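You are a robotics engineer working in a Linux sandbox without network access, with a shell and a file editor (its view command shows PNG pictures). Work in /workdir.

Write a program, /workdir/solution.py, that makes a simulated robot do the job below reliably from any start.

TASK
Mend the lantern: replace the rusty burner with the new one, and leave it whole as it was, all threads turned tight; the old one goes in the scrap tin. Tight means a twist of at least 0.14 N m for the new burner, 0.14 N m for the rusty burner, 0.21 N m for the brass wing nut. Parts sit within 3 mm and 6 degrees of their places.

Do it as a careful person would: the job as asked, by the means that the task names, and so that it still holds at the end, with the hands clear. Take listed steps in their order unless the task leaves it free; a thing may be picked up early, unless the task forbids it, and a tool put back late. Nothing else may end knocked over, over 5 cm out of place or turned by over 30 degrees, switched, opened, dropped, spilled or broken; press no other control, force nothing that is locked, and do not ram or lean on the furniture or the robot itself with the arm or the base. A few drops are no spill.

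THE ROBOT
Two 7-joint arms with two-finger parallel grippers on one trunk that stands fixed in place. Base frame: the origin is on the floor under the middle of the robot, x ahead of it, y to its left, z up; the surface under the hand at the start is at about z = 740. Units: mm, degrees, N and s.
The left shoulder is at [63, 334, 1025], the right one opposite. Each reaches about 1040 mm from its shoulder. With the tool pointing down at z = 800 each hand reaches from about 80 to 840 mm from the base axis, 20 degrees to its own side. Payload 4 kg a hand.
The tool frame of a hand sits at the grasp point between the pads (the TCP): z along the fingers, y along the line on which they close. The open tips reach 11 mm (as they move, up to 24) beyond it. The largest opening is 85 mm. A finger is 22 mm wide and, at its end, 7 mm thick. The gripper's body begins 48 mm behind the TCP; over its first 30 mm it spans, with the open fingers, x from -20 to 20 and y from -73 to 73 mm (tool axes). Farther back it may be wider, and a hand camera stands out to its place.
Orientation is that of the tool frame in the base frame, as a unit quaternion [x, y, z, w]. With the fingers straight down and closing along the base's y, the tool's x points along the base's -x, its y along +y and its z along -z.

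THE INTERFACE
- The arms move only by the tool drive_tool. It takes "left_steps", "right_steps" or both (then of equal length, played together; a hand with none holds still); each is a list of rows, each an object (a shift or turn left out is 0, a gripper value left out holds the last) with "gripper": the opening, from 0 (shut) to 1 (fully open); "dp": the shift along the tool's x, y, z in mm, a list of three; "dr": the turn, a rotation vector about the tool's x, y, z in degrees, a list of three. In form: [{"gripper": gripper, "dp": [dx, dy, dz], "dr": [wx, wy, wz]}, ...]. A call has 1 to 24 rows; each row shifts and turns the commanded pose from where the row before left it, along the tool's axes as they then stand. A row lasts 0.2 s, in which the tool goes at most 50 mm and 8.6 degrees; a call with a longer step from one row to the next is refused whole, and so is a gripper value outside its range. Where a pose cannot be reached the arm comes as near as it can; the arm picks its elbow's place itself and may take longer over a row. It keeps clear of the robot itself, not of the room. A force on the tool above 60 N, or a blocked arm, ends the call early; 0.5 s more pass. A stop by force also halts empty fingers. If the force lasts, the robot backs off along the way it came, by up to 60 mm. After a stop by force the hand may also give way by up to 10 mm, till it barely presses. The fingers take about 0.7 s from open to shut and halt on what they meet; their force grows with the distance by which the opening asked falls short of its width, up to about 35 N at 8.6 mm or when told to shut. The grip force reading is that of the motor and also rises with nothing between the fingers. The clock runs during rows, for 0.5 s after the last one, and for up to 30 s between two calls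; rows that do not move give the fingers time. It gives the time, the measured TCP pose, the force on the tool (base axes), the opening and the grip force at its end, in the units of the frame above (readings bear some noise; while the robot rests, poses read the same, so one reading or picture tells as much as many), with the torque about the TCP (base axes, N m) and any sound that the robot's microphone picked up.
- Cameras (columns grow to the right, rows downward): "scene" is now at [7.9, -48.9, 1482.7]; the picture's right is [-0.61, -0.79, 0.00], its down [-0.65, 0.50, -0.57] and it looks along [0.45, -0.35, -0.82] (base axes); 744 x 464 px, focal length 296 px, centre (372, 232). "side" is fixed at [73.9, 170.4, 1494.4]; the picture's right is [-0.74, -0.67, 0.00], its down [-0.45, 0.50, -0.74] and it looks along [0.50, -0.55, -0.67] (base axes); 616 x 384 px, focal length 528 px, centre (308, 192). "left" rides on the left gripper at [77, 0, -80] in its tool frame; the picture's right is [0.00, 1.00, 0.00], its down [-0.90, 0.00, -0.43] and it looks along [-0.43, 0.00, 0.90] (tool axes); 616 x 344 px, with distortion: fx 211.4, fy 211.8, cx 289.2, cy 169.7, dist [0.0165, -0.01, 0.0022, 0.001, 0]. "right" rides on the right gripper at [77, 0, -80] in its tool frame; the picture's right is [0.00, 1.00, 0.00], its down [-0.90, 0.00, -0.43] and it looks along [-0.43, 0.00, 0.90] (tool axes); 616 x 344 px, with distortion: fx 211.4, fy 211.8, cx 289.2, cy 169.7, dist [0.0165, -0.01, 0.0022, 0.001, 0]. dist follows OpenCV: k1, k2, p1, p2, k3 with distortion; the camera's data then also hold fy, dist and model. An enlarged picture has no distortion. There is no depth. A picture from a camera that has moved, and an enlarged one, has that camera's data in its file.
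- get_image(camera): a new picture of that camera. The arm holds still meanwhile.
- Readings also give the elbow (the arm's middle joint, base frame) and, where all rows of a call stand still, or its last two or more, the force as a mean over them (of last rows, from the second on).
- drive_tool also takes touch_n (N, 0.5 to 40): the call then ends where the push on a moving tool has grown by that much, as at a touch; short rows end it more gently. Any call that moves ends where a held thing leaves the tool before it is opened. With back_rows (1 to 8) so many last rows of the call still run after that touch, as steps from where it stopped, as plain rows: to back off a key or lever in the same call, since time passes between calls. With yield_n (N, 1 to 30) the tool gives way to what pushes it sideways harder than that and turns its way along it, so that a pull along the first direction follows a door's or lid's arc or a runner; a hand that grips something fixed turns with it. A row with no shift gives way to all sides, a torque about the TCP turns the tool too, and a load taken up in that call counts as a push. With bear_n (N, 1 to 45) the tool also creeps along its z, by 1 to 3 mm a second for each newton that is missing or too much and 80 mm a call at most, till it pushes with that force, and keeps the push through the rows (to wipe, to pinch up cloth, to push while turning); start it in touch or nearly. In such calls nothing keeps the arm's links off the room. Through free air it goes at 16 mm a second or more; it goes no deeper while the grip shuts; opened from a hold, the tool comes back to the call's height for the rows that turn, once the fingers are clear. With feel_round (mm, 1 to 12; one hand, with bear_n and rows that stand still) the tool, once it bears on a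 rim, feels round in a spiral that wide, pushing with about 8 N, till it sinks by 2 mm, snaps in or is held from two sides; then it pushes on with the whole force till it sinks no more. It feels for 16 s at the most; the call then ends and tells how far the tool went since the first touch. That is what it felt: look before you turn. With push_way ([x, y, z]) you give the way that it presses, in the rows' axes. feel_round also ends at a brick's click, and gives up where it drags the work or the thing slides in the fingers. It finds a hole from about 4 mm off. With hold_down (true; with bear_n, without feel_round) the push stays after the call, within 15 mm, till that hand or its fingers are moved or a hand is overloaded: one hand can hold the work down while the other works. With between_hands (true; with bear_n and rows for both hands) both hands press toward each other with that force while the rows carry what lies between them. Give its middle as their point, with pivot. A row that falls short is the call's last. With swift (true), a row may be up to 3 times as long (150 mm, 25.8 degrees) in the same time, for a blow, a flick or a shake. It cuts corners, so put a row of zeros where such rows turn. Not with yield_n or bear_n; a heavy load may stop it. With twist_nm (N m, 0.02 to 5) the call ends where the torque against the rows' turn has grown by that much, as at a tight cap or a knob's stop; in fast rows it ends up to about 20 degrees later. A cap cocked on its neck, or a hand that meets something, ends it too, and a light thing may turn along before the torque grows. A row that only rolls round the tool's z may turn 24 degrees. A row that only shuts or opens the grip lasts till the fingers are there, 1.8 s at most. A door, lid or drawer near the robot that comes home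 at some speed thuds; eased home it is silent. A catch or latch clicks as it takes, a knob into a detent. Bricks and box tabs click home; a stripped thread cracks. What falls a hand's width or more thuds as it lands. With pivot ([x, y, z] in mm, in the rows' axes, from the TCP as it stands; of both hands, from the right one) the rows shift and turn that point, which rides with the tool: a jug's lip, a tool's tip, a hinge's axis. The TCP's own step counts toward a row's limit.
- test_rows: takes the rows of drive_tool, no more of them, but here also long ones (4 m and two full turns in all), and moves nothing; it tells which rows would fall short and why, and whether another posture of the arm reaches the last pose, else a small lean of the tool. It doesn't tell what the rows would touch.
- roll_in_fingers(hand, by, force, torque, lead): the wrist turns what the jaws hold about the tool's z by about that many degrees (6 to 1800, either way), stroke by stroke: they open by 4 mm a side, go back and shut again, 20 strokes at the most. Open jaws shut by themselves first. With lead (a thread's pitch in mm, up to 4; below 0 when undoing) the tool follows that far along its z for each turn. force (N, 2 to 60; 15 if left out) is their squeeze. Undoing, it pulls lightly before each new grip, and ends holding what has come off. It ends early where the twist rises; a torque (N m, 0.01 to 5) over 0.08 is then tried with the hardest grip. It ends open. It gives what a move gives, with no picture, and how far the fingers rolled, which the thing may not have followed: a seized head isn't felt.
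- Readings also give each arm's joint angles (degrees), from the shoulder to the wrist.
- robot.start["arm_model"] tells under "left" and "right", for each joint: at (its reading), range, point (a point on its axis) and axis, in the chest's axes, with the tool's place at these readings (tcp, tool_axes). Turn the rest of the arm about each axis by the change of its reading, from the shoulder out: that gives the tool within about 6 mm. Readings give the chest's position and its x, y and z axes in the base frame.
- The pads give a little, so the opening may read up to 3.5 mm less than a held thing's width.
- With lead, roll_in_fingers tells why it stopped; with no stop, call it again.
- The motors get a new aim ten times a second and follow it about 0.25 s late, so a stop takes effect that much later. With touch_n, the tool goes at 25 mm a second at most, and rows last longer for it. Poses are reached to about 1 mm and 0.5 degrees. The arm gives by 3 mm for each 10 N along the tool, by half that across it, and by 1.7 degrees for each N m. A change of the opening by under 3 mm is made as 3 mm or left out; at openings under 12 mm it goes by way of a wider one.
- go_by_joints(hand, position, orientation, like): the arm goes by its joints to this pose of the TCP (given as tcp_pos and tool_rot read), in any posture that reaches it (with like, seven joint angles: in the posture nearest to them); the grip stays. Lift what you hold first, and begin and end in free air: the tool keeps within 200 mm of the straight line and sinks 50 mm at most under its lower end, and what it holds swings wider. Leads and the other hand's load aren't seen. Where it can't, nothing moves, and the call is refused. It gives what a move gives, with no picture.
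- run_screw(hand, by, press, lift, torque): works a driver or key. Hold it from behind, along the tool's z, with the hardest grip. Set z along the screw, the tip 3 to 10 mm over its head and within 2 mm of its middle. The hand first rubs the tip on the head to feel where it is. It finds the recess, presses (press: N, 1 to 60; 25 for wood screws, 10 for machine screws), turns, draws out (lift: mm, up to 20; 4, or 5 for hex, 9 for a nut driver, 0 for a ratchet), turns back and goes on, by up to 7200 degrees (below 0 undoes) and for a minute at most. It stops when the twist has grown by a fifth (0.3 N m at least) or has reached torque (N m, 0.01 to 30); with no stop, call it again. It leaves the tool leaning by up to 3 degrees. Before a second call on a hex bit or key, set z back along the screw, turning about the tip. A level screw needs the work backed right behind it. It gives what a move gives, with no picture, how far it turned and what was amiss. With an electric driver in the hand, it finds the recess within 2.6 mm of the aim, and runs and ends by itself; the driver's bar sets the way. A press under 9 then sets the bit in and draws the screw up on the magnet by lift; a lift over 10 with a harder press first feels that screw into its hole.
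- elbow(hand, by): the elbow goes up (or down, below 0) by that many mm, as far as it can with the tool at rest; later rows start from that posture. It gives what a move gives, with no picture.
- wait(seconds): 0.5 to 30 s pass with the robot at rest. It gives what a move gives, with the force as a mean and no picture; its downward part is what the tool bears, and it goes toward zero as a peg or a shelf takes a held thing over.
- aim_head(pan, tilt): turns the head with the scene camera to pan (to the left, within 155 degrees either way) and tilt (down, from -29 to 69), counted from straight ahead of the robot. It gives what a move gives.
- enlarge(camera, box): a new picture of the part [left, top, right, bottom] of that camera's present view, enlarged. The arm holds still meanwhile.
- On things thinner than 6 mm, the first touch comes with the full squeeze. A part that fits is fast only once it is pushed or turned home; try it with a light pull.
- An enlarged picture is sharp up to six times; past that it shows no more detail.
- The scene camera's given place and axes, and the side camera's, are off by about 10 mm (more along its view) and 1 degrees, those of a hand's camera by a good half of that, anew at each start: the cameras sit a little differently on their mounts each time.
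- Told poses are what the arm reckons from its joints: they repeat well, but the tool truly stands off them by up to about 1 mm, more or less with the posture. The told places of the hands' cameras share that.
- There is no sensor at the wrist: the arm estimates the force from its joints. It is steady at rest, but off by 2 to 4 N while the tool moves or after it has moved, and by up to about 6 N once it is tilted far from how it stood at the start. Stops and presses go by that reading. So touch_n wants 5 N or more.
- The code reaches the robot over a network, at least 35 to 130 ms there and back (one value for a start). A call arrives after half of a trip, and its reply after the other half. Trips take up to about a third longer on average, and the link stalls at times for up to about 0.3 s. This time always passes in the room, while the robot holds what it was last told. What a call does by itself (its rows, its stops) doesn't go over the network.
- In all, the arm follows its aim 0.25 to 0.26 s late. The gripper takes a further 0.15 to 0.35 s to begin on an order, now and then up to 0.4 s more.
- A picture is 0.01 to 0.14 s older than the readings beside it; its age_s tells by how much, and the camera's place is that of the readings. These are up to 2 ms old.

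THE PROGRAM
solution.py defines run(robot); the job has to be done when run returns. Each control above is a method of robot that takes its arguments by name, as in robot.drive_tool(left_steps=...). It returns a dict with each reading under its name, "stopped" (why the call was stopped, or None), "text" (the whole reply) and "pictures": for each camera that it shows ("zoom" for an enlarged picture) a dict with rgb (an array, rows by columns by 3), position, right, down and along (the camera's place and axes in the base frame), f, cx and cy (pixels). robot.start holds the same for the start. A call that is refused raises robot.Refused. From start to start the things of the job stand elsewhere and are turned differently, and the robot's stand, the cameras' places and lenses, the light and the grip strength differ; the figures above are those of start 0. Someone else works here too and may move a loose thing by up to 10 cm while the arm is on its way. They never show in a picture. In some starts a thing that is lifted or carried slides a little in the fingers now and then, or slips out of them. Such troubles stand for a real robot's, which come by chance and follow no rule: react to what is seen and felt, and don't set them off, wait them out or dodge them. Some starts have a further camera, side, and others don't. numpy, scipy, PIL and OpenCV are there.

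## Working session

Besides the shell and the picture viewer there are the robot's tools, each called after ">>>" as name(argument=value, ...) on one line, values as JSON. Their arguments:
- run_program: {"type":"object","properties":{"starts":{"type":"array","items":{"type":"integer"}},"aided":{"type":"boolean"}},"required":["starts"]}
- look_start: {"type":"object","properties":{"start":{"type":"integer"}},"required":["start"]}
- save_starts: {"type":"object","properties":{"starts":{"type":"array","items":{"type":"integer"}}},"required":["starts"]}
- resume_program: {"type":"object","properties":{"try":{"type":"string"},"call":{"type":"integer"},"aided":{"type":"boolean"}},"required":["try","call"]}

Start 0 reads:
t: 0.0
left_tcp_pos: [458.7, -22.4, 1164.4]
left_tool_rot: [0.0, 1.0, 0.0, 0.0]
left_wrist_force: [0.0, 0.0, 0.0]
left_wrist_torque: [0.0, 0.0, 0.0]
left_width: 85.3
left_grasp_force: 0.0
left_joint angles: [39.0, 34.0, -6.5, 37.7, 3.9, 108.5, 136.8]
left_elbow: [245.8, 185.9, 1374.0]
right_tcp_pos: [350.9, -415.2, 1159.5]
right_tool_rot: [0.0, 1.0, 0.0, 0.001]
right_wrist_force: [0.0, 0.0, 0.0]
right_wrist_torque: [0.0, 0.0, 0.0]
right_width: 85.3
right_grasp_force: 0.0
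right_joint angles: [-19.0, -1.4, -2.3, 87.1, -0.1, 94.3, -163.3]
right_elbow: [47.9, -332.1, 1445.0]
chest position: [0.3, 0.0, 1024.8]
chest axes: [[1.0, 0.0, 0.0], [0.0, 1.0, 0.0], [0.0, 0.0, 1.0]]
head pan, tilt: [-37.5, 55.2]
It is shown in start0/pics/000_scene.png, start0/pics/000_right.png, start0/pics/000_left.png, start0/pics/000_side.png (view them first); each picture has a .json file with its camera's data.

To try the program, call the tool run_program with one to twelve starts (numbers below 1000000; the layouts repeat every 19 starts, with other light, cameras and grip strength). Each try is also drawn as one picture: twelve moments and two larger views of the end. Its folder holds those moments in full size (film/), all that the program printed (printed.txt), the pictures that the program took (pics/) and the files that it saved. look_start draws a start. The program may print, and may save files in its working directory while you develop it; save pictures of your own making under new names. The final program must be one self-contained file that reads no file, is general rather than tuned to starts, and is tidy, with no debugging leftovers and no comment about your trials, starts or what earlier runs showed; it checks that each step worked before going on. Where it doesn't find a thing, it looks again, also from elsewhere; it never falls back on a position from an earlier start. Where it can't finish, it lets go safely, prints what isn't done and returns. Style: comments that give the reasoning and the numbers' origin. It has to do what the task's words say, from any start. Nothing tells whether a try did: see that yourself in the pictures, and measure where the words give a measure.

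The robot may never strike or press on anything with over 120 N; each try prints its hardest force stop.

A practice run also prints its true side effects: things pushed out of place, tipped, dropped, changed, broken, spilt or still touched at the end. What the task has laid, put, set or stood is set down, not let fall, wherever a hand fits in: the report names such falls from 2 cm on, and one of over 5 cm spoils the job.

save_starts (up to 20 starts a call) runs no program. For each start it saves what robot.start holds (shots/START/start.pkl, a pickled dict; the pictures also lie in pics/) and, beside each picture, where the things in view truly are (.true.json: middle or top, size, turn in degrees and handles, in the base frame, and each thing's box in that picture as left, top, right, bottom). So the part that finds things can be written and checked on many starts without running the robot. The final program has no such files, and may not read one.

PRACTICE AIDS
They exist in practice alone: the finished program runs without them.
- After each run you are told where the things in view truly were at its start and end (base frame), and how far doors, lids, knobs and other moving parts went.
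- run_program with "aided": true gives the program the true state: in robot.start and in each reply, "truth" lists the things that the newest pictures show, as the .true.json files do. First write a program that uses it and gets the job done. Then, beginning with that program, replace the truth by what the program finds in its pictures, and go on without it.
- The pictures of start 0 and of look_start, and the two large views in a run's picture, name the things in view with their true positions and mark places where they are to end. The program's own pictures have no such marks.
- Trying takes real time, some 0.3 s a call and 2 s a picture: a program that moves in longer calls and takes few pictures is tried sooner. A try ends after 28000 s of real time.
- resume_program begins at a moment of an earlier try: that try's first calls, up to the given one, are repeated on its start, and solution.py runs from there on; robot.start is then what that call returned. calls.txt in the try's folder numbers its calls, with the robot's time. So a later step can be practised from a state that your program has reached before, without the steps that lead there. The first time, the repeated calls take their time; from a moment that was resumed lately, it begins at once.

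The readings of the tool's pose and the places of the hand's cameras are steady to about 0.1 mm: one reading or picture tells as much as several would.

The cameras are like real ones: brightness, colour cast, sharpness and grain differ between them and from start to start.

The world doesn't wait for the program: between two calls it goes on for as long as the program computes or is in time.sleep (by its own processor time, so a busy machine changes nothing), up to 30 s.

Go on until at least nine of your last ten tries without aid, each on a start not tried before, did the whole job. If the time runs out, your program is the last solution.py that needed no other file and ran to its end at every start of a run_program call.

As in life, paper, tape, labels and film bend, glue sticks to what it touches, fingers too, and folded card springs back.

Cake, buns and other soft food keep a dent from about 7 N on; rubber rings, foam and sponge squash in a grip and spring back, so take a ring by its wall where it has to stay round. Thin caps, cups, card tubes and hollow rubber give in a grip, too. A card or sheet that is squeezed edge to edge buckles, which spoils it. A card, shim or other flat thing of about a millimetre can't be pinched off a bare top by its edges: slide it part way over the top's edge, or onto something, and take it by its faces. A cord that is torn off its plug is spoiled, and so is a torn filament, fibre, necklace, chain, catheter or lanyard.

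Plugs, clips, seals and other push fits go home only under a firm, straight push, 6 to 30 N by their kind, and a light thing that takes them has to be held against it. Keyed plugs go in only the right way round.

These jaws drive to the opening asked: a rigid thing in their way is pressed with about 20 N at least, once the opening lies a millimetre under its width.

```bash
cd /workdir; ls -laR . | head -50; cat start0/pics/*.json; nproc; free -g; python3 -V
```

```text
.:
total 16
drwxr-xr-x  4 agent agent 4096 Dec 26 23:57 .
drwxr-xr-x 22 root  root  4096 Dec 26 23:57 ..
drwxr-xr-x  2 agent agent 4096 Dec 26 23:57 pics
drwxr-xr-x  3 agent agent 4096 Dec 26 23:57 start0

./pics:
total 8
drwxr-xr-x 2 agent agent 4096 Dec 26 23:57 .
drwxr-xr-x 4 agent agent 4096 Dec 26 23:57 ..

./start0:
total 12
drwxr-xr-x 3 agent agent 4096 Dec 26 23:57 .
drwxr-xr-x 4 agent agent 4096 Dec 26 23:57 ..
drwxr-xr-x 2 agent agent 4096 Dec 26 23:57 pics

./start0/pics:
total 1404
drwxr-xr-x 2 agent agent   4096 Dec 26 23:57 .
drwxr-xr-x 3 agent agent   4096 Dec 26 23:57 ..
-rw-r--r-- 1 agent agent    268 Jan  1  1970 000_left.json
-rw-r--r-- 1 agent agent 296972 Jan  1  1970 000_left.png
-rw-r--r-- 1 agent agent    270 Jan  1  1970 000_right.json
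-rw-r--r-- 1 agent agent 303973 Jan  1  1970 000_right.png
-rw-r--r-- 1 agent agent    193 Jan  1  1970 000_scene.json
-rw-r--r-- 1 agent agent 470034 Jan  1  1970 000_scene.png
-rw-r--r-- 1 agent agent    194 Jan  1  1970 000_side.json
-rw-r--r-- 1 agent agent 334302 Jan  1  1970 000_side.png
{"position": [382.2, -22.1, 1245.3], "right": [-0.0015, 1.0, 0.0001], "down": [0.9025, 0.0014, 0.4307], "along": [0.4307, 0.0007, -0.9025], "f": 211.4, "cx": 289.2, "cy": 169.7, "fy": 211.8, "dist": [0.0165, -0.01, 0.0022, 0.001, 0], "model": "radial", "age_s": 0.121}{"position": [274.5, -416.1, 1239.6], "right": [-0.0015, 1.0, -0.0004], "down": [0.9022, 0.0015, 0.4314], "along": [0.4314, 0.0002, -0.9022], "f": 211.4, "cx": 289.2, "cy": 169.7, "fy": 211.8, "dist": [0.0165, -0.01, 0.0022, 0.001, 0], "model": "radial", "age_s": 0.101}{"position": [7.9, -48.9, 1482.7], "right": [-0.6081, -0.7938, 0.0], "down": [-0.652, 0.4994, -0.5705], "along": [0.4529, -0.347, -0.8213], "f": 296.1, "cx": 372.0, "cy": 232.0, "age_s": 0.116}{"position": [73.9, 170.4, 1494.4], "right": [-0.738, -0.6748, 0.0], "down": [-0.4534, 0.4959, -0.7406], "along": [0.4998, -0.5466, -0.672], "f": 527.5, "cx": 308.0, "cy": 192.0, "age_s": 0.118}2
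               total        used        free      shared  buff/cache   available
Mem:               3           0           3           0           0           3
Swap:              0           0           0
Python 3.13.15
```

View /workdir/start0/pics/000_scene.png

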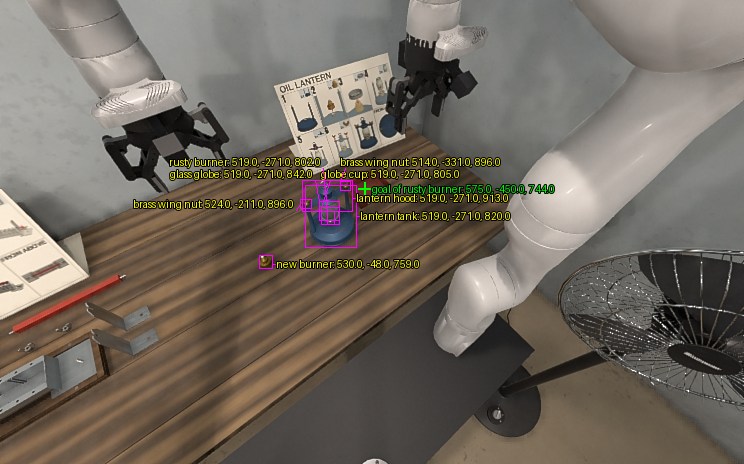

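View /workdir/start0/pics/000_right.png

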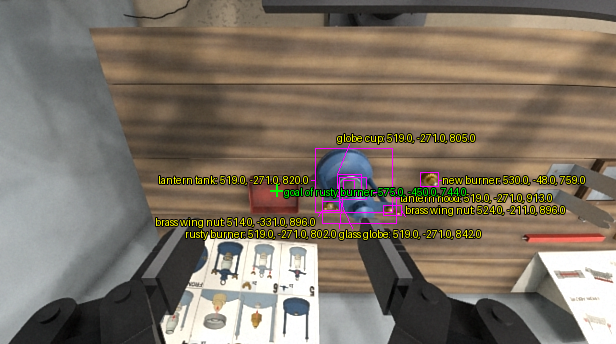

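View /workdir/start0/pics/000_left.png

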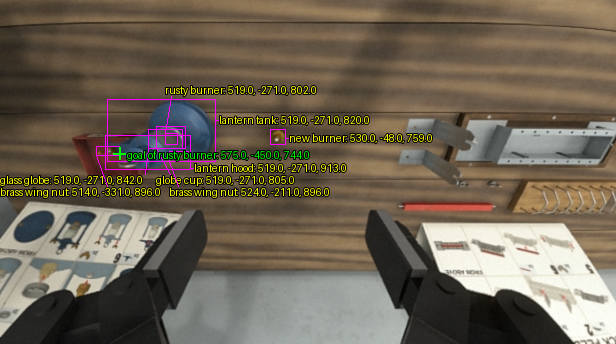

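View /workdir/start0/pics/000_side.png

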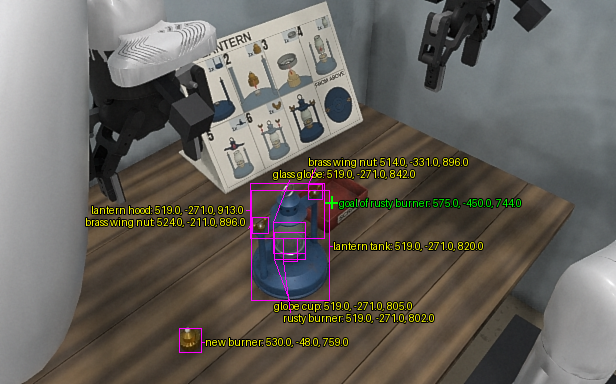

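>>> save_starts(starts=[0,1,2,3,4,5,6,7,8,9,10,11,12,13,14,15,16,17,18])

```text
shots/0: start.pkl, pics/000_scene.true.json, pics/000_right.true.json, pics/000_left.true.json, pics/000_side.true.json
shots/1: start.pkl, pics/000_scene.true.json, pics/000_right.true.json, pics/000_left.true.json, pics/000_side.true.json
shots/2: start.pkl, pics/000_scene.true.json, pics/000_right.true.json, pics/000_left.true.json, pics/000_side.true.json
shots/3: start.pkl, pics/000_scene.true.json, pics/000_right.true.json, pics/000_left.true.json, pics/000_side.true.json
shots/4: start.pkl, pics/000_scene.true.json, pics/000_right.true.json, pics/000_left.true.json, pics/000_side.true.json
shots/5: start.pkl, pics/000_scene.true.json, pics/000_right.true.json, pics/000_left.true.json, pics/000_side.true.json
shots/6: start.pkl, pics/000_scene.true.json, pics/000_right.true.json, pics/000_left.true.json, pics/000_side.true.json
shots/7: start.pkl, pics/000_scene.true.json, pics/000_right.true.json, pics/000_left.true.json, pics/000_side.true.json
shots/8: start.pkl, pics/000_scene.true.json, pics/000_right.true.json, pics/000_left.true.json, pics/000_side.true.json
shots/9: start.pkl, pics/000_scene.true.json, pics/000_right.true.json, pics/000_left.true.json, pics/000_side.true.json
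shots/10: start.pkl, pics/000_scene.true.json, pics/000_right.true.json, pics/000_left.true.json, pics/000_side.true.json
shots/11: start.pkl, pics/000_scene.true.json, pics/000_right.true.json, pics/000_left.true.json, pics/000_side.true.json
shots/12: start.pkl, pics/000_scene.true.json, pics/000_right.true.json, pics/000_left.true.json, pics/000_side.true.json
shots/13: start.pkl, pics/000_scene.true.json, pics/000_right.true.json, pics/000_left.true.json, pics/000_side.true.json
shots/14: start.pkl, pics/000_scene.true.json, pics/000_right.true.json, pics/000_left.true.json, pics/000_side.true.json
shots/15: start.pkl, pics/000_scene.true.json, pics/000_right.true.json, pics/000_left.true.json, pics/000_side.true.json
shots/16: start.pkl, pics/000_scene.true.json, pics/000_right.true.json, pics/000_left.true.json, pics/000_side.true.json
shots/17: start.pkl, pics/000_scene.true.json, pics/000_right.true.json, pics/000_left.true.json, pics/000_side.true.json
shots/18: start.pkl, pics/000_scene.true.json, pics/000_right.true.json, pics/000_left.true.json, pics/000_side.true.json
```

```bash
cd /workdir; ls shots/0 shots/0/pics; cat shots/0/pics/000_scene.true.json; python3 -c "
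import pickle
d=pickle.load(open('shots/0/start.pkl','rb'))
for k,v in d.items():
    if k=='pictures':
        for c,p in v.items(): print(c,{a:(b if a!='rgb' else b.shape) for a,b in p.items()})
    else: print(k,':',v)
"; pip list 2>/dev/null
```

```text
shots/0:
pics
start.pkl

shots/0/pics:
000_left.json
000_left.png
000_left.true.json
000_right.json
000_right.png
000_right.true.json
000_scene.json
000_scene.png
000_scene.true.json
000_side.json
000_side.png
000_side.true.json
{"time_s": 0.0, "things": [{"name": "lantern tank", "centre": [519.0, -271.0, 820.0], "size": [144.0, 144.0, 159.0], "yaw": -95.0, "tilt": 0, "foot_top_z": [740.0, 899.0], "box": [305, 185, 356, 247]}, {"name": "globe cup", "centre": [519.0, -271.0, 805.0], "size": [54.0, 54.0, 13.0], "yaw": -95.0, "tilt": 0, "foot_top_z": [799.0, 812.0], "box": [321, 207, 339, 224]}, {"name": "glass globe", "centre": [519.0, -271.0, 842.0], "size": [56.0, 56.0, 82.0], "yaw": -95.0, "tilt": 0, "foot_top_z": [801.0, 883.0], "box": [319, 201, 339, 220]}, {"name": "lantern hood", "centre": [519.0, -271.0, 913.0], "size": [144.0, 62.0, 73.0], "yaw": -95.0, "tilt": 0, "foot_top_z": [876.0, 950.0], "box": [302, 180, 352, 211]}, {"name": "new burner", "centre": [530.0, -48.0, 759.0], "size": [34.0, 34.0, 38.0], "yaw": -162.0, "tilt": 0, "foot_top_z": [740.0, 778.0], "box": [259, 255, 272, 268]}, {"name": "brass wing nut", "centre": [524.0, -211.0, 896.0], "size": [31.0, 14.0, 20.0], "yaw": -95.0, "tilt": 0, "foot_top_z": [886.0, 906.0], "box": [300, 199, 311, 208]}, {"name": "brass wing nut", "centre": [514.0, -331.0, 896.0], "size": [31.0, 14.0, 20.0], "yaw": -95.0, "tilt": 0, "foot_top_z": [886.0, 906.0], "box": [340, 181, 350, 190]}, {"name": "rusty burner", "centre": [519.0, -271.0, 802.0], "size": [34.0, 34.0,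 38.0], "yaw": -95.0, "tilt": 0, "foot_top_z": [783.0, 821.0], "box": [327, 211, 334, 224]}, {"name": "scrap tin", "top": [575.0, -450.0, 744.0], "size": [124.0, 94.0], "yaw": -90.0}]}stopped : None
text : t: 0.0
left_tcp_pos: [458.7, -22.4, 1164.4]
left_tool_rot: [0.0, 1.0, 0.0, 0.0]
left_wrist_force: [0.0, 0.0, 0.0]
left_wrist_torque: [0.0, 0.0, 0.0]
left_width: 85.3
left_grasp_force: 0.0
left_joint angles: [39.0, 34.0, -6.5, 37.7, 3.9, 108.5, 136.8]
left_elbow: [245.8, 185.9, 1374.0]
right_tcp_pos: [350.9, -415.2, 1159.5]
right_tool_rot: [0.0, 1.0, 0.0, 0.001]
right_wrist_force: [0.0, 0.0, 0.0]
right_wrist_torque: [0.0, 0.0, 0.0]
right_width: 85.3
right_grasp_force: 0.0
right_joint angles: [-19.0, -1.4, -2.3, 87.1, -0.1, 94.3, -163.3]
right_elbow: [47.9, -332.1, 1445.0]
chest position: [0.3, 0.0, 1024.8]
chest axes: [[1.0, 0.0, 0.0], [0.0, 1.0, 0.0], [0.0, 0.0, 1.0]]
head pan, tilt: [-37.5, 55.2]
t : 0.0
left_tcp_pos : [458.7, -22.4, 1164.4]
left_tool_rot : [0.0, 1.0, 0.0, 0.0]
left_wrist_force : [0.0, 0.0, 0.0]
left_wrist_torque : [0.0, 0.0, 0.0]
left_width : 85.3
left_grasp_force : 0.0
left_joint angles : [39.0, 34.0, -6.5, 37.7, 3.9, 108.5, 136.8]
left_elbow : [245.8, 185.9, 1374.0]
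right_tcp_pos : [350.9, -415.2, 1159.5]
right_tool_rot : [0.0, 1.0, 0.0, 0.001]
right_wrist_force : [0.0, 0.0, 0.0]
right_wrist_torque : [0.0, 0.0, 0.0]
right_width : 85.3
right_grasp_force : 0.0
right_joint angles : [-19.0, -1.4, -2.3, 87.1, -0.1, 94.3, -163.3]
right_elbow : [47.9, -332.1, 1445.0]
chest position : [0.3, 0.0, 1024.8]
chest axes : [[1.0, 0.0, 0.0], [0.0, 1.0, 0.0], [0.0, 0.0, 1.0]]
head pan, tilt : [-37.5, 55.2]
scene {'position': array([   7.9,  -48.9, 1482.7]), 'right': array([-0.6081, -0.7938,  0.    ]), 'down': array([-0.652 ,  0.4994, -0.5705]), 'along': array([ 0.4529, -0.347 , -0.8213]), 'f': 296.1, 'cx': 372.0, 'cy': 232.0, 'age_s': 0.116, 'rgb': (464, 744, 3)}
right {'position': array([ 274.5, -416.1, 1239.6]), 'right': array([-1.5e-03,  1.0e+00, -4.0e-04]), 'down': array([0.9022, 0.0015, 0.4314]), 'along': array([ 4.314e-01,  2.000e-04, -9.022e-01]), 'f': 211.4, 'cx': 289.2, 'cy': 169.7, 'fy': 211.8, 'dist': array([ 0.0165, -0.01  ,  0.0022,  0.001 ,  0.    ]), 'model': 'radial', 'age_s': 0.101, 'rgb': (344, 616, 3)}
left {'position': array([ 382.2,  -22.1, 1245.3]), 'right': array([-1.5e-03,  1.0e+00,  1.0e-04]), 'down': array([0.9025, 0.0014, 0.4307]), 'along': array([ 4.307e-01,  7.000e-04, -9.025e-01]), 'f': 211.4, 'cx': 289.2, 'cy': 169.7, 'fy': 211.8, 'dist': array([ 0.0165, -0.01  ,  0.0022,  0.001 ,  0.    ]), 'model': 'radial', 'age_s': 0.121, 'rgb': (344, 616, 3)}
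side {'position': array([  73.9,  170.4, 1494.4]), 'right': array([-0.738 , -0.6748,  0.    ]), 'down': array([-0.4534,  0.4959, -0.7406]), 'along': array([ 0.4998, -0.5466, -0.672 ]), 'f': 527.5, 'cx': 308.0, 'cy': 192.0, 'age_s': 0.118, 'rgb': (384, 616, 3)}
arm_model : {'left': {'at': [39.03, 34.02, -6.49, 37.66, 3.88, 108.46, 136.83], 'range': [[-175.0, 175.0], [-126.0, 126.0], [-175.0, 175.0], [2.0, 145.0], [-175.0, 175.0], [-117.0, 117.0], [-175.0, 175.0]], 'point': [[60.0, 330.0, -128.4], [63.4, 334.2, 0.0], [158.8, 265.0, 174.4], [245.8, 186.3, 349.2], [385.5, 46.4, 415.5], [458.6, -22.5, 449.0], [458.6, -22.5, 281.6]], 'axis': [[0.0, 0.0, -1.0], [0.6297, 0.7768, 0.0], [0.4346, -0.3523, 0.8288], [0.6985, 0.7128, -0.0633], [0.6914, -0.6494, 0.3165], [0.6844, 0.7291, 0.0009], [0.0005, 0.0007, -1.0]], 'slides': [False, False, False, False, False, False, False], 'tcp': [458.6, -22.4, 139.5], 'tool_axes': [[-1.0, 0.0003, -0.0005], [0.0003, 1.0, 0.0007], [0.0005, 0.0007, -1.0]]}, 'right': {'at': [-19.01, -1.38, -2.34, 87.06, -0.07, 94.26, -163.33], 'range': [[-175.0, 175.0], [-126.0, 126.0], [-175.0, 175.0], [2.0, 145.0], [-175.0, 175.0], [-117.0, 117.0], [-175.0, 175.0]], 'point': [[60.0, -330.0, -128.4], [58.3, -335.1, 0.0], [51.4, -339.5, 210.3], [48.4, -331.7, 420.6], [249.4, -385.2, 436.3], [350.6, -415.3, 444.3], [350.8, -415.2, 276.8]], 'axis': [[0.0, 0.0, 1.0], [0.3257, 0.9455, 0.0], [0.0227, -0.0078, -0.9997], [0.2868, 0.958, -0.001], [-0.9553, 0.2859, -0.0753], [0.2867, 0.958, 0.0002], [-0.001, 0.0001, 1.0]], 'slides': [False, False, False, False, False, False, False], 'tcp': [351.0, -415.2, 134.8], 'tool_axes': [[-1.0, -0.0001, -0.001], [-0.0001, 1.0, -0.0001], [0.001, -0.0001, -1.0]]}}
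```

```bash
cd /workdir; cat > tab.py <<'E'
import pickle,json,glob,numpy as np
for s in range(19):
    d=pickle.load(open(f'shots/{s}/start.pkl','rb'))
    th={}
    for f in glob.glob(f'shots/{s}/pics/*.true.json'):
        for t in json.load(open(f))['things']:
            th[(t['name'],tuple(t.get('centre',t.get('top'))))]=t
    print('start',s,'L',d['left_tcp_pos'],'R',d['right_tcp_pos'],'chest',d['chest position'],d['head pan, tilt'],{c:(p['rgb'].shape[:2],p['f']) for c,p in d['pictures'].items()})
    for k,t in sorted(th.items()):
        print('    ',k,t['size'],t['yaw'],t.get('foot_top_z'))
E
python3 tab.py; python3 -c "import cv2,scipy,numpy,PIL;print(cv2.__version__,scipy.__version__,numpy.__version__)"; python3 -c "import matplotlib" ; python3 -c "import mujoco"; python3 -c "import torch"; python3 -c "import sklearn"; which gcc g++ cc
```

```text
start 0 L [458.7, -22.4, 1164.4] R [350.9, -415.2, 1159.5] chest [0.3, 0.0, 1024.8] [-37.5, 55.2] {'scene': ((464, 744), 296.1), 'right': ((344, 616), 211.4), 'left': ((344, 616), 211.4), 'side': ((384, 616), 527.5)}
     ('brass wing nut', (514.0, -331.0, 896.0)) [31.0, 14.0, 20.0] -95.0 [886.0, 906.0]
     ('brass wing nut', (524.0, -211.0, 896.0)) [31.0, 14.0, 20.0] -95.0 [886.0, 906.0]
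     ('glass globe', (519.0, -271.0, 842.0)) [56.0, 56.0, 82.0] -95.0 [801.0, 883.0]
     ('globe cup', (519.0, -271.0, 805.0)) [54.0, 54.0, 13.0] -95.0 [799.0, 812.0]
     ('lantern hood', (519.0, -271.0, 913.0)) [144.0, 62.0, 73.0] -95.0 [876.0, 950.0]
     ('lantern tank', (519.0, -271.0, 820.0)) [144.0, 144.0, 159.0] -95.0 [740.0, 899.0]
     ('new burner', (530.0, -48.0, 759.0)) [34.0, 34.0, 38.0] -162.0 [740.0, 778.0]
     ('rusty burner', (519.0, -271.0, 802.0)) [34.0, 34.0, 38.0] -95.0 [783.0, 821.0]
     ('scrap tin', (575.0, -450.0, 744.0)) [124.0, 94.0] -90.0 None
start 1 L [539.3, 66.0, 1096.7] R [472.1, -412.9, 1066.5] chest [-0.0, -0.1, 1024.8] [-13.5, 51.7] {'scene': ((464, 744), 341.7), 'right': ((344, 616), 211.4), 'left': ((344, 616), 211.4), 'side': ((384, 616), 411.8)}
     ('brass wing nut', (609.0, -266.0, 896.0)) [31.0, 14.0, 20.0] -107.0 [886.0, 906.0]
     ('brass wing nut', (645.0, -151.0, 896.0)) [31.0, 14.0, 20.0] -107.0 [886.0, 906.0]
     ('fork bracket', (510.0, 342.0, 802.0)) [61.0, 40.0, 124.0] -90.0 [740.0, 864.0]
     ('fork bracket', (585.0, 342.0, 802.0)) [61.0, 40.0, 124.0] -90.0 [740.0, 864.0]
     ('glass globe', (627.0, -209.0, 842.0)) [56.0, 56.0, 82.0] -107.0 [801.0, 883.0]
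     ('globe cup', (627.0, -209.0, 805.0)) [54.0, 54.0, 13.0] -107.0 [799.0, 812.0]
     ('lantern hood', (627.0, -209.0, 913.0)) [144.0, 62.0, 73.0] -107.0 [876.0, 950.0]
     ('lantern tank', (627.0, -209.0, 820.0)) [144.0, 144.0, 159.0] -107.0 [740.0, 899.0]
     ('new burner', (419.0, 104.0, 759.0)) [34.0, 34.0, 38.0] 17.0 [740.0, 778.0]
     ('rusty burner', (627.0, -209.0, 802.0)) [34.0, 34.0, 38.0] -107.0 [783.0, 821.0]
     ('scrap tin', (575.0, -400.0, 744.0)) [124.0, 94.0] -90.0 None
     ('scrap tin', (575.0, -400.0, 757.0)) [130.0, 100.0, 35.0] -90.0 [740.0, 775.0]
start 2 L [459.9, -1.1, 1164.0] R [411.5, -473.0, 1152.5] chest [0.1, -0.0, 1024.7] [-32.7, 59.2] {'scene': ((464, 744), 315.0), 'right': ((344, 616), 211.4), 'left': ((344, 616), 211.4), 'side': ((384, 616), 527.5)}
     ('brass wing nut', (570.0, -172.0, 896.0)) [31.0, 14.0, 20.0] -75.0 [886.0, 906.0]
     ('brass wing nut', (600.0, -288.0, 896.0)) [31.0, 14.0, 20.0] -75.0 [886.0, 906.0]
     ('glass globe', (585.0, -230.0, 842.0)) [56.0, 56.0, 82.0] -75.0 [801.0, 883.0]
     ('globe cup', (585.0, -230.0, 805.0)) [54.0, 54.0, 13.0] -75.0 [799.0, 812.0]
     ('lantern hood', (585.0, -230.0, 913.0)) [144.0, 62.0, 73.0] -75.0 [876.0, 950.0]
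     ('lantern tank', (585.0, -230.0, 820.0)) [144.0, 144.0, 159.0] -75.0 [740.0, 899.0]
     ('new burner', (554.0, 34.0, 759.0)) [34.0, 34.0, 38.0] 68.0 [740.0, 778.0]
     ('rusty burner', (585.0, -230.0, 802.0)) [34.0, 34.0, 38.0] -75.0 [783.0, 821.0]
     ('scrap tin', (575.0, -450.0, 744.0)) [124.0, 94.0] -90.0 None
     ('scrap tin', (575.0, -450.0, 757.0)) [130.0, 100.0, 35.0] -90.0 [740.0, 775.0]
start 3 L [540.2, 59.0, 1114.1] R [409.1, -358.0, 1097.1] chest [0.0, -0.1, 1024.8] [-18.9, 44.7] {'scene': ((464, 744), 303.8), 'right': ((344, 616), 211.4), 'left': ((344, 616), 211.4), 'side': ((384, 616), 527.5)}
     ('brass wing nut', (657.0, -125.0, 896.0)) [31.0, 14.0, 20.0] -50.0 [886.0, 906.0]
     ('brass wing nut', (734.0, -217.0, 896.0)) [31.0, 14.0, 20.0] -50.0 [886.0, 906.0]
     ('glass globe', (695.0, -171.0, 842.0)) [56.0, 56.0, 82.0] -50.0 [801.0, 883.0]
     ('globe cup', (695.0, -171.0, 805.0)) [54.0, 54.0, 13.0] -50.0 [799.0, 812.0]
     ('lantern hood', (695.0, -171.0, 913.0)) [144.0, 62.0, 73.0] -50.0 [876.0, 950.0]
     ('lantern tank', (695.0, -171.0, 820.0)) [144.0, 144.0, 159.0] -50.0 [740.0, 899.0]
     ('new burner', (656.0, -18.0, 759.0)) [34.0, 34.0, 38.0] -176.0 [740.0, 778.0]
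     ('rusty burner', (695.0, -171.0, 802.0)) [34.0, 34.0, 38.0] -50.0 [783.0, 821.0]
     ('scrap tin', (625.0, -400.0, 744.0)) [124.0, 94.0] -90.0 None
     ('scrap tin', (625.0, -400.0, 757.0)) [130.0, 100.0, 35.0] -90.0 [740.0, 775.0]
start 4 L [372.0, 54.5, 1153.8] R [388.9, -244.8, 1157.2] chest [0.0, 0.1, 1024.6] [-9.1, 52.9] {'scene': ((464, 744), 365.2), 'right': ((344, 616), 211.4), 'left': ((344, 616), 211.4), 'side': ((384, 616), 501.7)}
     ('brass wing nut', (553.0, -146.0, 896.0)) [31.0, 14.0, 20.0] -135.0 [886.0, 906.0]
     ('brass wing nut', (637.0, -61.0, 896.0)) [31.0, 14.0, 20.0] -135.0 [886.0, 906.0]
     ('glass globe', (595.0, -103.0, 842.0)) [56.0, 56.0, 82.0] -135.0 [801.0, 883.0]
     ('globe cup', (595.0, -103.0, 805.0)) [54.0, 54.0, 13.0] -135.0 [799.0, 812.0]
     ('lantern hood', (595.0, -103.0, 913.0)) [144.0, 62.0, 73.0] -135.0 [876.0, 950.0]
     ('lantern tank', (595.0, -103.0, 820.0)) [144.0, 144.0, 159.0] -135.0 [740.0, 899.0]
     ('new burner', (725.0, 55.0, 759.0)) [34.0, 34.0, 38.0] -63.0 [740.0, 778.0]
     ('rusty burner', (595.0, -103.0, 802.0)) [34.0, 34.0, 38.0] -135.0 [783.0, 821.0]
     ('scrap tin', (564.0, -305.0, 744.0)) [124.0, 94.0] 140.0 None
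     ('scrap tin', (564.0, -305.0, 757.0)) [130.0, 100.0, 35.0] 140.0 [740.0, 775.0]
start 5 L [543.2, 20.1, 1085.4] R [421.1, -501.0, 1087.1] chest [-0.2, 0.0, 1024.8] [-16.4, 50.0] {'scene': ((464, 744), 370.7), 'right': ((344, 616), 211.4), 'left': ((344, 616), 211.4), 'side': ((384, 616), 527.5)}
     ('brass wing nut', (588.0, -171.0, 896.0)) [31.0, 14.0, 20.0] -88.0 [886.0, 906.0]
     ('brass wing nut', (593.0, -291.0, 896.0)) [31.0, 14.0, 20.0] -88.0 [886.0, 906.0]
     ('glass globe', (590.0, -231.0, 842.0)) [56.0, 56.0, 82.0] -88.0 [801.0, 883.0]
     ('globe cup', (590.0, -231.0, 805.0)) [54.0, 54.0, 13.0] -88.0 [799.0, 812.0]
     ('lantern hood', (590.0, -231.0, 913.0)) [144.0, 62.0, 73.0] -88.0 [876.0, 950.0]
     ('lantern tank', (590.0, -231.0, 820.0)) [144.0, 144.0, 159.0] -88.0 [740.0, 899.0]
     ('new burner', (498.0, -89.0, 759.0)) [34.0, 34.0, 38.0] -169.0 [740.0, 778.0]
     ('rusty burner', (590.0, -231.0, 802.0)) [34.0, 34.0, 38.0] -88.0 [783.0, 821.0]
     ('scrap tin', (575.0, -400.0, 744.0)) [124.0, 94.0] -90.0 None
     ('scrap tin', (575.0, -400.0, 757.0)) [130.0, 100.0, 35.0] -90.0 [740.0, 775.0]
start 6 L [542.9, 18.1, 1071.5] R [400.3, -367.9, 1119.8] chest [0.1, -0.1, 1024.7] [-18.4, 44.6] {'scene': ((464, 744), 314.6), 'right': ((344, 616), 211.4), 'left': ((344, 616), 211.4), 'side': ((384, 616), 526.9)}
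     ('brass wing nut', (693.0, -81.0, 896.0)) [31.0, 14.0, 20.0] -80.0 [886.0, 906.0]
     ('brass wing nut', (714.0, -199.0, 896.0)) [31.0, 14.0, 20.0] -80.0 [886.0, 906.0]
     ('fork bracket', (610.0, 292.0, 802.0)) [61.0, 40.0, 124.0] -90.0 [740.0, 864.0]
     ('fork bracket', (685.0, 293.0, 802.0)) [61.0, 40.0, 124.0] -90.0 [740.0, 864.0]
     ('glass globe', (703.0, -140.0, 842.0)) [56.0, 56.0, 82.0] -80.0 [801.0, 883.0]
     ('globe cup', (703.0, -140.0, 805.0)) [54.0, 54.0, 13.0] -80.0 [799.0, 812.0]
     ('lantern hood', (703.0, -140.0, 913.0)) [144.0, 62.0, 73.0] -80.0 [876.0, 950.0]
     ('lantern tank', (703.0, -140.0, 820.0)) [144.0, 144.0, 159.0] -80.0 [740.0, 899.0]
     ('new burner', (636.0, -314.0, 759.0)) [34.0, 34.0, 38.0] 145.0 [740.0, 778.0]
     ('rusty burner', (703.0, -140.0, 802.0)) [34.0, 34.0, 38.0] -80.0 [783.0, 821.0]
     ('scrap tin', (675.0, -450.0, 744.0)) [124.0, 94.0] -90.0 None
start 7 L [452.4, 78.6, 1070.3] R [480.9, -414.2, 1065.5] chest [-0.1, -0.1, 1024.9] [-29.1, 42.8] {'scene': ((464, 744), 322.5), 'right': ((344, 616), 211.4), 'left': ((344, 616), 211.4), 'side': ((384, 616), 443.1)}
     ('brass wing nut', (520.0, -198.0, 896.0)) [31.0, 14.0, 20.0] -123.0 [886.0, 906.0]
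     ('brass wing nut', (586.0, -98.0, 896.0)) [31.0, 14.0, 20.0] -123.0 [886.0, 906.0]
     ('fork bracket', (510.0, 342.0, 802.0)) [61.0, 40.0, 124.0] -90.0 [740.0, 864.0]
     ('fork bracket', (585.0, 342.0, 802.0)) [61.0, 40.0, 124.0] -90.0 [740.0, 864.0]
     ('glass globe', (553.0, -148.0, 842.0)) [56.0, 56.0, 82.0] -123.0 [801.0, 883.0]
     ('globe cup', (553.0, -148.0, 805.0)) [54.0, 54.0, 13.0] -123.0 [799.0, 812.0]
     ('lantern hood', (553.0, -148.0, 913.0)) [144.0, 62.0, 73.0] -123.0 [876.0, 950.0]
     ('lantern leaflet', (788.0, -332.0, 873.0)) [420.0, 193.0, 265.0] -88.0 [740.0, 1005.0]
     ('lantern tank', (553.0, -148.0, 820.0)) [144.0, 144.0, 159.0] -123.0 [740.0, 899.0]
     ('new burner', (550.0, 121.0, 759.0)) [34.0, 34.0, 38.0] 106.0 [740.0, 778.0]
     ('rusty burner', (553.0, -148.0, 802.0)) [34.0, 34.0, 38.0] -123.0 [783.0, 821.0]
     ('scrap tin', (575.0, -400.0, 744.0)) [124.0, 94.0] -90.0 None
     ('scrap tin', (575.0, -400.0, 757.0)) [130.0, 100.0, 35.0] -90.0 [740.0, 775.0]
start 8 L [459.5, -12.4, 1143.5] R [382.3, -386.3, 1161.4] chest [-0.1, -0.1, 1024.8] [-17.0, 51.6] {'scene': ((464, 744), 288.5), 'right': ((344, 616), 211.4), 'left': ((344, 616), 211.4), 'side': ((384, 616), 527.5)}
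     ('brass wing nut', (497.0, -216.0, 896.0)) [31.0, 14.0, 20.0] -72.0 [886.0, 906.0]
     ('brass wing nut', (535.0, -330.0, 896.0)) [31.0, 14.0, 20.0] -72.0 [886.0, 906.0]
     ('glass globe', (516.0, -273.0, 842.0)) [56.0, 56.0, 82.0] -72.0 [801.0, 883.0]
     ('globe cup', (516.0, -273.0, 805.0)) [54.0, 54.0, 13.0] -72.0 [799.0, 812.0]
     ('lantern hood', (516.0, -273.0, 913.0)) [144.0, 62.0, 73.0] -72.0 [876.0, 950.0]
     ('lantern tank', (516.0, -273.0, 820.0)) [144.0, 144.0, 159.0] -72.0 [740.0, 899.0]
     ('new burner', (676.0, -110.0, 759.0)) [34.0, 34.0, 38.0] 75.0 [740.0, 778.0]
     ('rusty burner', (516.0, -273.0, 802.0)) [34.0, 34.0, 38.0] -72.0 [783.0, 821.0]
     ('scrap tin', (625.0, -450.0, 744.0)) [124.0, 94.0] -90.0 None
start 9 L [541.1, 49.6, 1077.0] R [427.0, -337.0, 1127.1] chest [-0.0, -0.1, 1024.9] [-16.3, 49.4] {'scene': ((464, 744), 299.7), 'right': ((344, 616), 211.4), 'left': ((344, 616), 211.4), 'side': ((384, 616), 525.4)}
     ('brass wing nut', (602.0, -202.0, 896.0)) [31.0, 14.0, 20.0] -130.0 [886.0, 906.0]
     ('brass wing nut', (680.0, -111.0, 896.0)) [31.0, 14.0, 20.0] -130.0 [886.0, 906.0]
     ('fork bracket', (510.0, 342.0, 802.0)) [61.0, 40.0, 124.0] -90.0 [740.0, 864.0]
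     ('fork bracket', (585.0, 342.0, 802.0)) [61.0, 40.0, 124.0] -90.0 [740.0, 864.0]
     ('glass globe', (641.0, -157.0, 842.0)) [56.0, 56.0, 82.0] -130.0 [801.0, 883.0]
     ('globe cup', (641.0, -157.0, 805.0)) [54.0, 54.0, 13.0] -130.0 [799.0, 812.0]
     ('lantern hood', (641.0, -157.0, 913.0)) [144.0, 62.0, 73.0] -130.0 [876.0, 950.0]
     ('lantern tank', (641.0, -157.0, 820.0)) [144.0, 144.0, 159.0] -130.0 [740.0, 899.0]
     ('new burner', (500.0, 49.0, 759.0)) [34.0, 34.0, 38.0] -82.0 [740.0, 778.0]
     ('rusty burner', (641.0, -157.0, 802.0)) [34.0, 34.0, 38.0] -130.0 [783.0, 821.0]
     ('scrap tin', (575.0, -400.0, 744.0)) [124.0, 94.0] -90.0 None
     ('scrap tin', (575.0, -400.0, 757.0)) [130.0, 100.0, 35.0] -90.0 [740.0, 775.0]
start 10 L [371.2, 60.2, 1130.0] R [473.7, -410.6, 1059.1] chest [-0.1, -0.1, 1024.9] [-13.0, 42.9] {'scene': ((464, 744), 320.0), 'right': ((344, 616), 211.4), 'left': ((344, 616), 211.4), 'side': ((384, 616), 527.5)}
     ('brass wing nut', (664.0, -141.0, 896.0)) [31.0, 14.0, 20.0] -12.0 [886.0, 906.0]
     ('brass wing nut', (782.0, -165.0, 896.0)) [31.0, 14.0, 20.0] -12.0 [886.0, 906.0]
     ('glass globe', (723.0, -153.0, 842.0)) [56.0, 56.0, 82.0] -12.0 [801.0, 883.0]
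     ('globe cup', (723.0, -153.0, 805.0)) [54.0, 54.0, 13.0] -12.0 [799.0, 812.0]
     ('lantern hood', (723.0, -153.0, 913.0)) [144.0, 62.0, 73.0] -12.0 [876.0, 950.0]
     ('lantern tank', (723.0, -153.0, 820.0)) [144.0, 144.0, 159.0] -12.0 [740.0, 899.0]
     ('new burner', (681.0, 55.0, 759.0)) [34.0, 34.0, 38.0] 151.0 [740.0, 778.0]
     ('rusty burner', (723.0, -153.0, 802.0)) [34.0, 34.0, 38.0] -12.0 [783.0, 821.0]
     ('scrap tin', (675.0, -400.0, 744.0)) [124.0, 94.0] -90.0 None
     ('scrap tin', (675.0, -400.0, 757.0)) [130.0, 100.0, 35.0] -90.0 [740.0, 775.0]
start 11 L [455.1, 60.6, 1152.1] R [370.8, -272.8, 1154.1] chest [0.1, -0.0, 1024.6] [-32.0, 63.5] {'scene': ((464, 744), 327.8), 'right': ((344, 616), 211.4), 'left': ((344, 616), 211.4), 'side': ((384, 616), 527.5)}
     ('brass wing nut', (472.0, -30.0, 896.0)) [31.0, 14.0, 20.0] -84.0 [886.0, 906.0]
     ('brass wing nut', (485.0, -149.0, 896.0)) [31.0, 14.0, 20.0] -84.0 [886.0, 906.0]
     ('glass globe', (478.0, -89.0, 842.0)) [56.0, 56.0, 82.0] -84.0 [801.0, 883.0]
     ('globe cup', (478.0, -89.0, 805.0)) [54.0, 54.0, 13.0] -84.0 [799.0, 812.0]
     ('lantern hood', (478.0, -89.0, 913.0)) [144.0, 62.0, 73.0] -84.0 [876.0, 950.0]
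     ('lantern tank', (478.0, -89.0, 820.0)) [144.0, 144.0, 159.0] -84.0 [740.0, 899.0]
     ('new burner', (511.0, 48.0, 759.0)) [34.0, 34.0, 38.0] -74.0 [740.0, 778.0]
     ('rusty burner', (478.0, -89.0, 802.0)) [34.0, 34.0, 38.0] -84.0 [783.0, 821.0]
     ('scrap tin', (662.0, -250.0, 744.0)) [124.0, 94.0] 30.0 None
start 12 L [459.8, 8.4, 1150.0] R [472.4, -442.2, 1109.9] chest [0.2, -0.0, 1024.7] [-20.5, 53.2] {'scene': ((464, 744), 292.3), 'right': ((344, 616), 211.4), 'left': ((344, 616), 211.4), 'side': ((384, 616), 527.5)}
     ('brass wing nut', (491.0, -247.0, 896.0)) [31.0, 14.0, 20.0] -93.0 [886.0, 906.0]
     ('brass wing nut', (498.0, -127.0, 896.0)) [31.0, 14.0, 20.0] -93.0 [886.0, 906.0]
     ('glass globe', (494.0, -187.0, 842.0)) [56.0, 56.0, 82.0] -93.0 [801.0, 883.0]
     ('globe cup', (494.0, -187.0, 805.0)) [54.0, 54.0, 13.0] -93.0 [799.0, 812.0]
     ('lantern hood', (494.0, -187.0, 913.0)) [144.0, 62.0, 73.0] -93.0 [876.0, 950.0]
     ('lantern tank', (494.0, -187.0, 820.0)) [144.0, 144.0, 159.0] -93.0 [740.0, 899.0]
     ('new burner', (751.0, 56.0, 759.0)) [34.0, 34.0, 38.0] 134.0 [740.0, 778.0]
     ('rusty burner', (494.0, -187.0, 802.0)) [34.0, 34.0, 38.0] -93.0 [783.0, 821.0]
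     ('scrap tin', (575.0, -400.0, 744.0)) [124.0, 94.0] -90.0 None
     ('scrap tin', (575.0, -400.0, 757.0)) [130.0, 100.0, 35.0] -90.0 [740.0, 775.0]
start 13 L [448.5, 96.8, 1114.1] R [451.8, -303.5, 1096.5] chest [-0.1, 0.1, 1024.8] [-18.0, 55.8] {'scene': ((464, 744), 285.5), 'right': ((344, 616), 211.4), 'left': ((344, 616), 211.4), 'side': ((384, 616), 486.7)}
     ('brass wing nut', (423.0, -85.0, 896.0)) [31.0, 14.0, 20.0] -165.0 [886.0, 906.0]
     ('brass wing nut', (539.0, -55.0, 896.0)) [31.0, 14.0, 20.0] -165.0 [886.0, 906.0]
     ('fork bracket', (510.0, 342.0, 802.0)) [61.0, 40.0, 124.0] -90.0 [740.0, 864.0]
     ('fork bracket', (585.0, 342.0, 802.0)) [61.0, 40.0, 124.0] -90.0 [740.0, 864.0]
     ('glass globe', (481.0, -70.0, 842.0)) [56.0, 56.0, 82.0] -165.0 [801.0, 883.0]
     ('globe cup', (481.0, -70.0, 805.0)) [54.0, 54.0, 13.0] -165.0 [799.0, 812.0]
     ('lantern hood', (481.0, -70.0, 913.0)) [144.0, 62.0, 73.0] -165.0 [876.0, 950.0]
     ('lantern tank', (481.0, -70.0, 820.0)) [144.0, 144.0, 159.0] -165.0 [740.0, 899.0]
     ('new burner', (612.0, -110.0, 759.0)) [34.0, 34.0, 38.0] -58.0 [740.0, 778.0]
     ('rusty burner', (481.0, -70.0, 802.0)) [34.0, 34.0, 38.0] -165.0 [783.0, 821.0]
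     ('scrap tin', (604.0, -287.0, 744.0)) [124.0, 94.0] -18.0 None
     ('scrap tin', (604.0, -287.0, 757.0)) [130.0, 100.0, 35.0] -18.0 [740.0, 775.0]
start 14 L [451.1, 91.2, 1062.5] R [389.2, -245.4, 1110.1] chest [0.1, -0.0, 1024.8] [-14.7, 49.6] {'scene': ((464, 744), 375.2), 'right': ((344, 616), 211.4), 'left': ((344, 616), 211.4), 'side': ((384, 616), 514.6)}
     ('brass wing nut', (570.0, -95.0, 896.0)) [31.0, 14.0, 20.0] -47.0 [886.0, 906.0]
     ('brass wing nut', (653.0, -182.0, 896.0)) [31.0, 14.0, 20.0] -47.0 [886.0, 906.0]
     ('fork bracket', (510.0, 342.0, 802.0)) [61.0, 40.0, 124.0] -90.0 [740.0, 864.0]
     ('fork bracket', (585.0, 342.0, 802.0)) [61.0, 40.0, 124.0] -90.0 [740.0, 864.0]
     ('glass globe', (612.0, -139.0, 842.0)) [56.0, 56.0, 82.0] -47.0 [801.0, 883.0]
     ('globe cup', (612.0, -139.0, 805.0)) [54.0, 54.0, 13.0] -47.0 [799.0, 812.0]
     ('lantern hood', (612.0, -139.0, 913.0)) [144.0, 62.0, 73.0] -47.0 [876.0, 950.0]
     ('lantern tank', (612.0, -139.0, 820.0)) [144.0, 144.0, 159.0] -47.0 [740.0, 899.0]
     ('new burner', (497.0, 25.0, 759.0)) [34.0, 34.0, 38.0] -131.0 [740.0, 778.0]
     ('rusty burner', (612.0, -139.0, 802.0)) [34.0, 34.0, 38.0] -47.0 [783.0, 821.0]
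     ('scrap tin', (575.0, -400.0, 744.0)) [124.0, 94.0] -90.0 None
     ('scrap tin', (575.0, -400.0, 757.0)) [130.0, 100.0, 35.0] -90.0 [740.0, 775.0]
start 15 L [459.0, -28.7, 1164.0] R [445.4, -440.9, 1112.4] chest [-0.0, -0.1, 1024.9] [-32.0, 53.7] {'scene': ((464, 744), 370.3), 'right': ((344, 616), 211.4), 'left': ((344, 616), 211.4), 'side': ((384, 616), 527.5)}
     ('brass wing nut', (488.0, -227.0, 896.0)) [31.0, 14.0, 20.0] -14.0 [886.0, 906.0]
     ('brass wing nut', (604.0, -257.0, 896.0)) [31.0, 14.0, 20.0] -14.0 [886.0, 906.0]
     ('glass globe', (546.0, -242.0, 842.0)) [56.0, 56.0, 82.0] -14.0 [801.0, 883.0]
     ('globe cup', (546.0, -242.0, 805.0)) [54.0, 54.0, 13.0] -14.0 [799.0, 812.0]
     ('lantern hood', (546.0, -242.0, 913.0)) [144.0, 62.0, 73.0] -14.0 [876.0, 950.0]
     ('lantern tank', (546.0, -242.0, 820.0)) [144.0, 144.0, 159.0] -14.0 [740.0, 899.0]
     ('new burner', (585.0, -15.0, 759.0)) [34.0, 34.0, 38.0] 102.0 [740.0, 778.0]
     ('rusty burner', (546.0, -242.0, 802.0)) [34.0, 34.0, 38.0] -14.0 [783.0, 821.0]
     ('scrap tin', (625.0, -500.0, 744.0)) [124.0, 94.0] -90.0 None
     ('scrap tin', (625.0, -500.0, 757.0)) [130.0, 100.0, 35.0] -90.0 [740.0, 775.0]
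start 16 L [459.0, 31.0, 1157.2] R [419.8, -345.1, 1144.2] chest [-0.1, -0.2, 1024.8] [-28.6, 48.6] {'scene': ((464, 744), 357.7), 'right': ((344, 616), 211.4), 'left': ((344, 616), 211.4), 'side': ((384, 616), 527.5)}
     ('brass wing nut', (616.0, -195.0, 896.0)) [31.0, 14.0, 20.0] -117.0 [886.0, 906.0]
     ('brass wing nut', (671.0, -89.0, 896.0)) [31.0, 14.0, 20.0] -117.0 [886.0, 906.0]
     ('glass globe', (644.0, -142.0, 842.0)) [56.0, 56.0, 82.0] -117.0 [801.0, 883.0]
     ('globe cup', (644.0, -142.0, 805.0)) [54.0, 54.0, 13.0] -117.0 [799.0, 812.0]
     ('lantern hood', (644.0, -142.0, 913.0)) [144.0, 62.0, 73.0] -117.0 [876.0, 950.0]
     ('lantern tank', (644.0, -142.0, 820.0)) [144.0, 144.0, 159.0] -117.0 [740.0, 899.0]
     ('new burner', (457.0, -117.0, 759.0)) [34.0, 34.0, 38.0] -104.0 [740.0, 778.0]
     ('rusty burner', (644.0, -142.0, 802.0)) [34.0, 34.0, 38.0] -117.0 [783.0, 821.0]
     ('scrap tin', (575.0, -400.0, 744.0)) [124.0, 94.0] -90.0 None
     ('scrap tin', (575.0, -400.0, 757.0)) [130.0, 100.0, 35.0] -90.0 [740.0, 775.0]
start 17 L [450.9, 90.7, 1087.3] R [454.9, -297.7, 1056.7] chest [0.0, 0.1, 1024.7] [-17.7, 50.4] {'scene': ((464, 744), 380.7), 'right': ((344, 616), 211.4), 'left': ((344, 616), 211.4), 'side': ((384, 616), 359.6)}
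     ('brass wing nut', (668.0, -139.0, 896.0)) [31.0, 14.0, 20.0] -93.0 [886.0, 906.0]
     ('brass wing nut', (673.0, -19.0, 896.0)) [31.0, 14.0, 20.0] -93.0 [886.0, 906.0]
     ('fork bracket', (510.0, 342.0, 802.0)) [61.0, 40.0, 124.0] -90.0 [740.0, 864.0]
     ('fork bracket', (585.0, 342.0, 802.0)) [61.0, 40.0, 124.0] -90.0 [740.0, 864.0]
     ('glass globe', (671.0, -79.0, 842.0)) [56.0, 56.0, 82.0] -93.0 [801.0, 883.0]
     ('globe cup', (671.0, -79.0, 805.0)) [54.0, 54.0, 13.0] -93.0 [799.0, 812.0]
     ('lantern hood', (671.0, -79.0, 913.0)) [144.0, 62.0, 73.0] -93.0 [876.0, 950.0]
     ('lantern tank', (671.0, -79.0, 820.0)) [144.0, 144.0, 159.0] -93.0 [740.0, 899.0]
     ('new burner', (427.0, -110.0, 759.0)) [34.0, 34.0, 38.0] -85.0 [740.0, 778.0]
     ('rusty burner', (671.0, -79.0, 802.0)) [34.0, 34.0, 38.0] -93.0 [783.0, 821.0]
     ('scrap tin', (575.0, -400.0, 744.0)) [124.0, 94.0] -90.0 None
     ('scrap tin', (575.0, -400.0, 757.0)) [130.0, 100.0, 35.0] -90.0 [740.0, 775.0]
start 18 L [459.6, -17.1, 1163.8] R [455.1, -488.5, 1098.7] chest [0.1, 0.2, 1024.9] [-16.4, 46.5] {'scene': ((464, 744), 364.0), 'right': ((344, 616), 211.4), 'left': ((344, 616), 211.4), 'side': ((384, 616), 527.5)}
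     ('brass wing nut', (638.0, -301.0, 896.0)) [31.0, 14.0, 20.0] -102.0 [886.0, 906.0]
     ('brass wing nut', (663.0, -184.0, 896.0)) [31.0, 14.0, 20.0] -102.0 [886.0, 906.0]
     ('glass globe', (650.0, -243.0, 842.0)) [56.0, 56.0, 82.0] -102.0 [801.0, 883.0]
     ('globe cup', (650.0, -243.0, 805.0)) [54.0, 54.0, 13.0] -102.0 [799.0, 812.0]
     ('lantern hood', (650.0, -243.0, 913.0)) [144.0, 62.0, 73.0] -102.0 [876.0, 950.0]
     ('lantern tank', (650.0, -243.0, 820.0)) [144.0, 144.0, 159.0] -102.0 [740.0, 899.0]
     ('new burner', (652.0, -47.0, 759.0)) [34.0, 34.0, 38.0] 108.0 [740.0, 778.0]
     ('rusty burner', (650.0, -243.0, 802.0)) [34.0, 34.0, 38.0] -102.0 [783.0, 821.0]
     ('scrap tin', (625.0, -450.0, 744.0)) [124.0, 94.0] -90.0 None
     ('scrap tin', (625.0, -450.0, 757.0)) [130.0, 100.0, 35.0] -90.0 [740.0, 775.0]
4.12.0 1.16.1 2.3.5Traceback (most recent call last):
  File "<string>", line 1, in <module>
    import matplotlib
ModuleNotFoundError: No module named 'matplotlib'
Traceback (most recent call last):
  File "<string>", line 1, in <module>
    import torch
ModuleNotFoundError: No module named 'torch'
Traceback (most recent call last):
  File "<string>", line 1, in <module>
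    import sklearn
ModuleNotFoundError: No module named 'sklearn'
which: no gcc in (/usr/local/sbin:/usr/local/bin:/usr/sbin:/usr/bin:/sbin:/bin)
which: no g++ in (/usr/local/sbin:/usr/local/bin:/usr/sbin:/usr/bin:/sbin:/bin)
which: no cc in (/usr/local/sbin:/usr/local/bin:/usr/sbin:/usr/bin:/sbin:/bin)
```

```bash
cd /workdir; python3 -c "
import cv2,numpy as np
for cam in ['scene','side']:
  ims=[]
  for s in range(19):
    im=cv2.imread(f'shots/{s}/pics/000_{cam}.png')
    if im is None: im=np.zeros((10,10,3),np.uint8)
    im=cv2.resize(im,(496,310),interpolation=cv2.INTER_AREA); cv2.putText(im,str(s),(5,25),0,0.8,(0,255,255),2); ims.append(im)
  ims.append(ims[0]*0)
  cv2.imwrite(f'/tmp/all_{cam}.jpg',np.vstack([np.hstack(ims[i*4:i*4+4]) for i in range(5)]))
"
```

```text
(no output)
```

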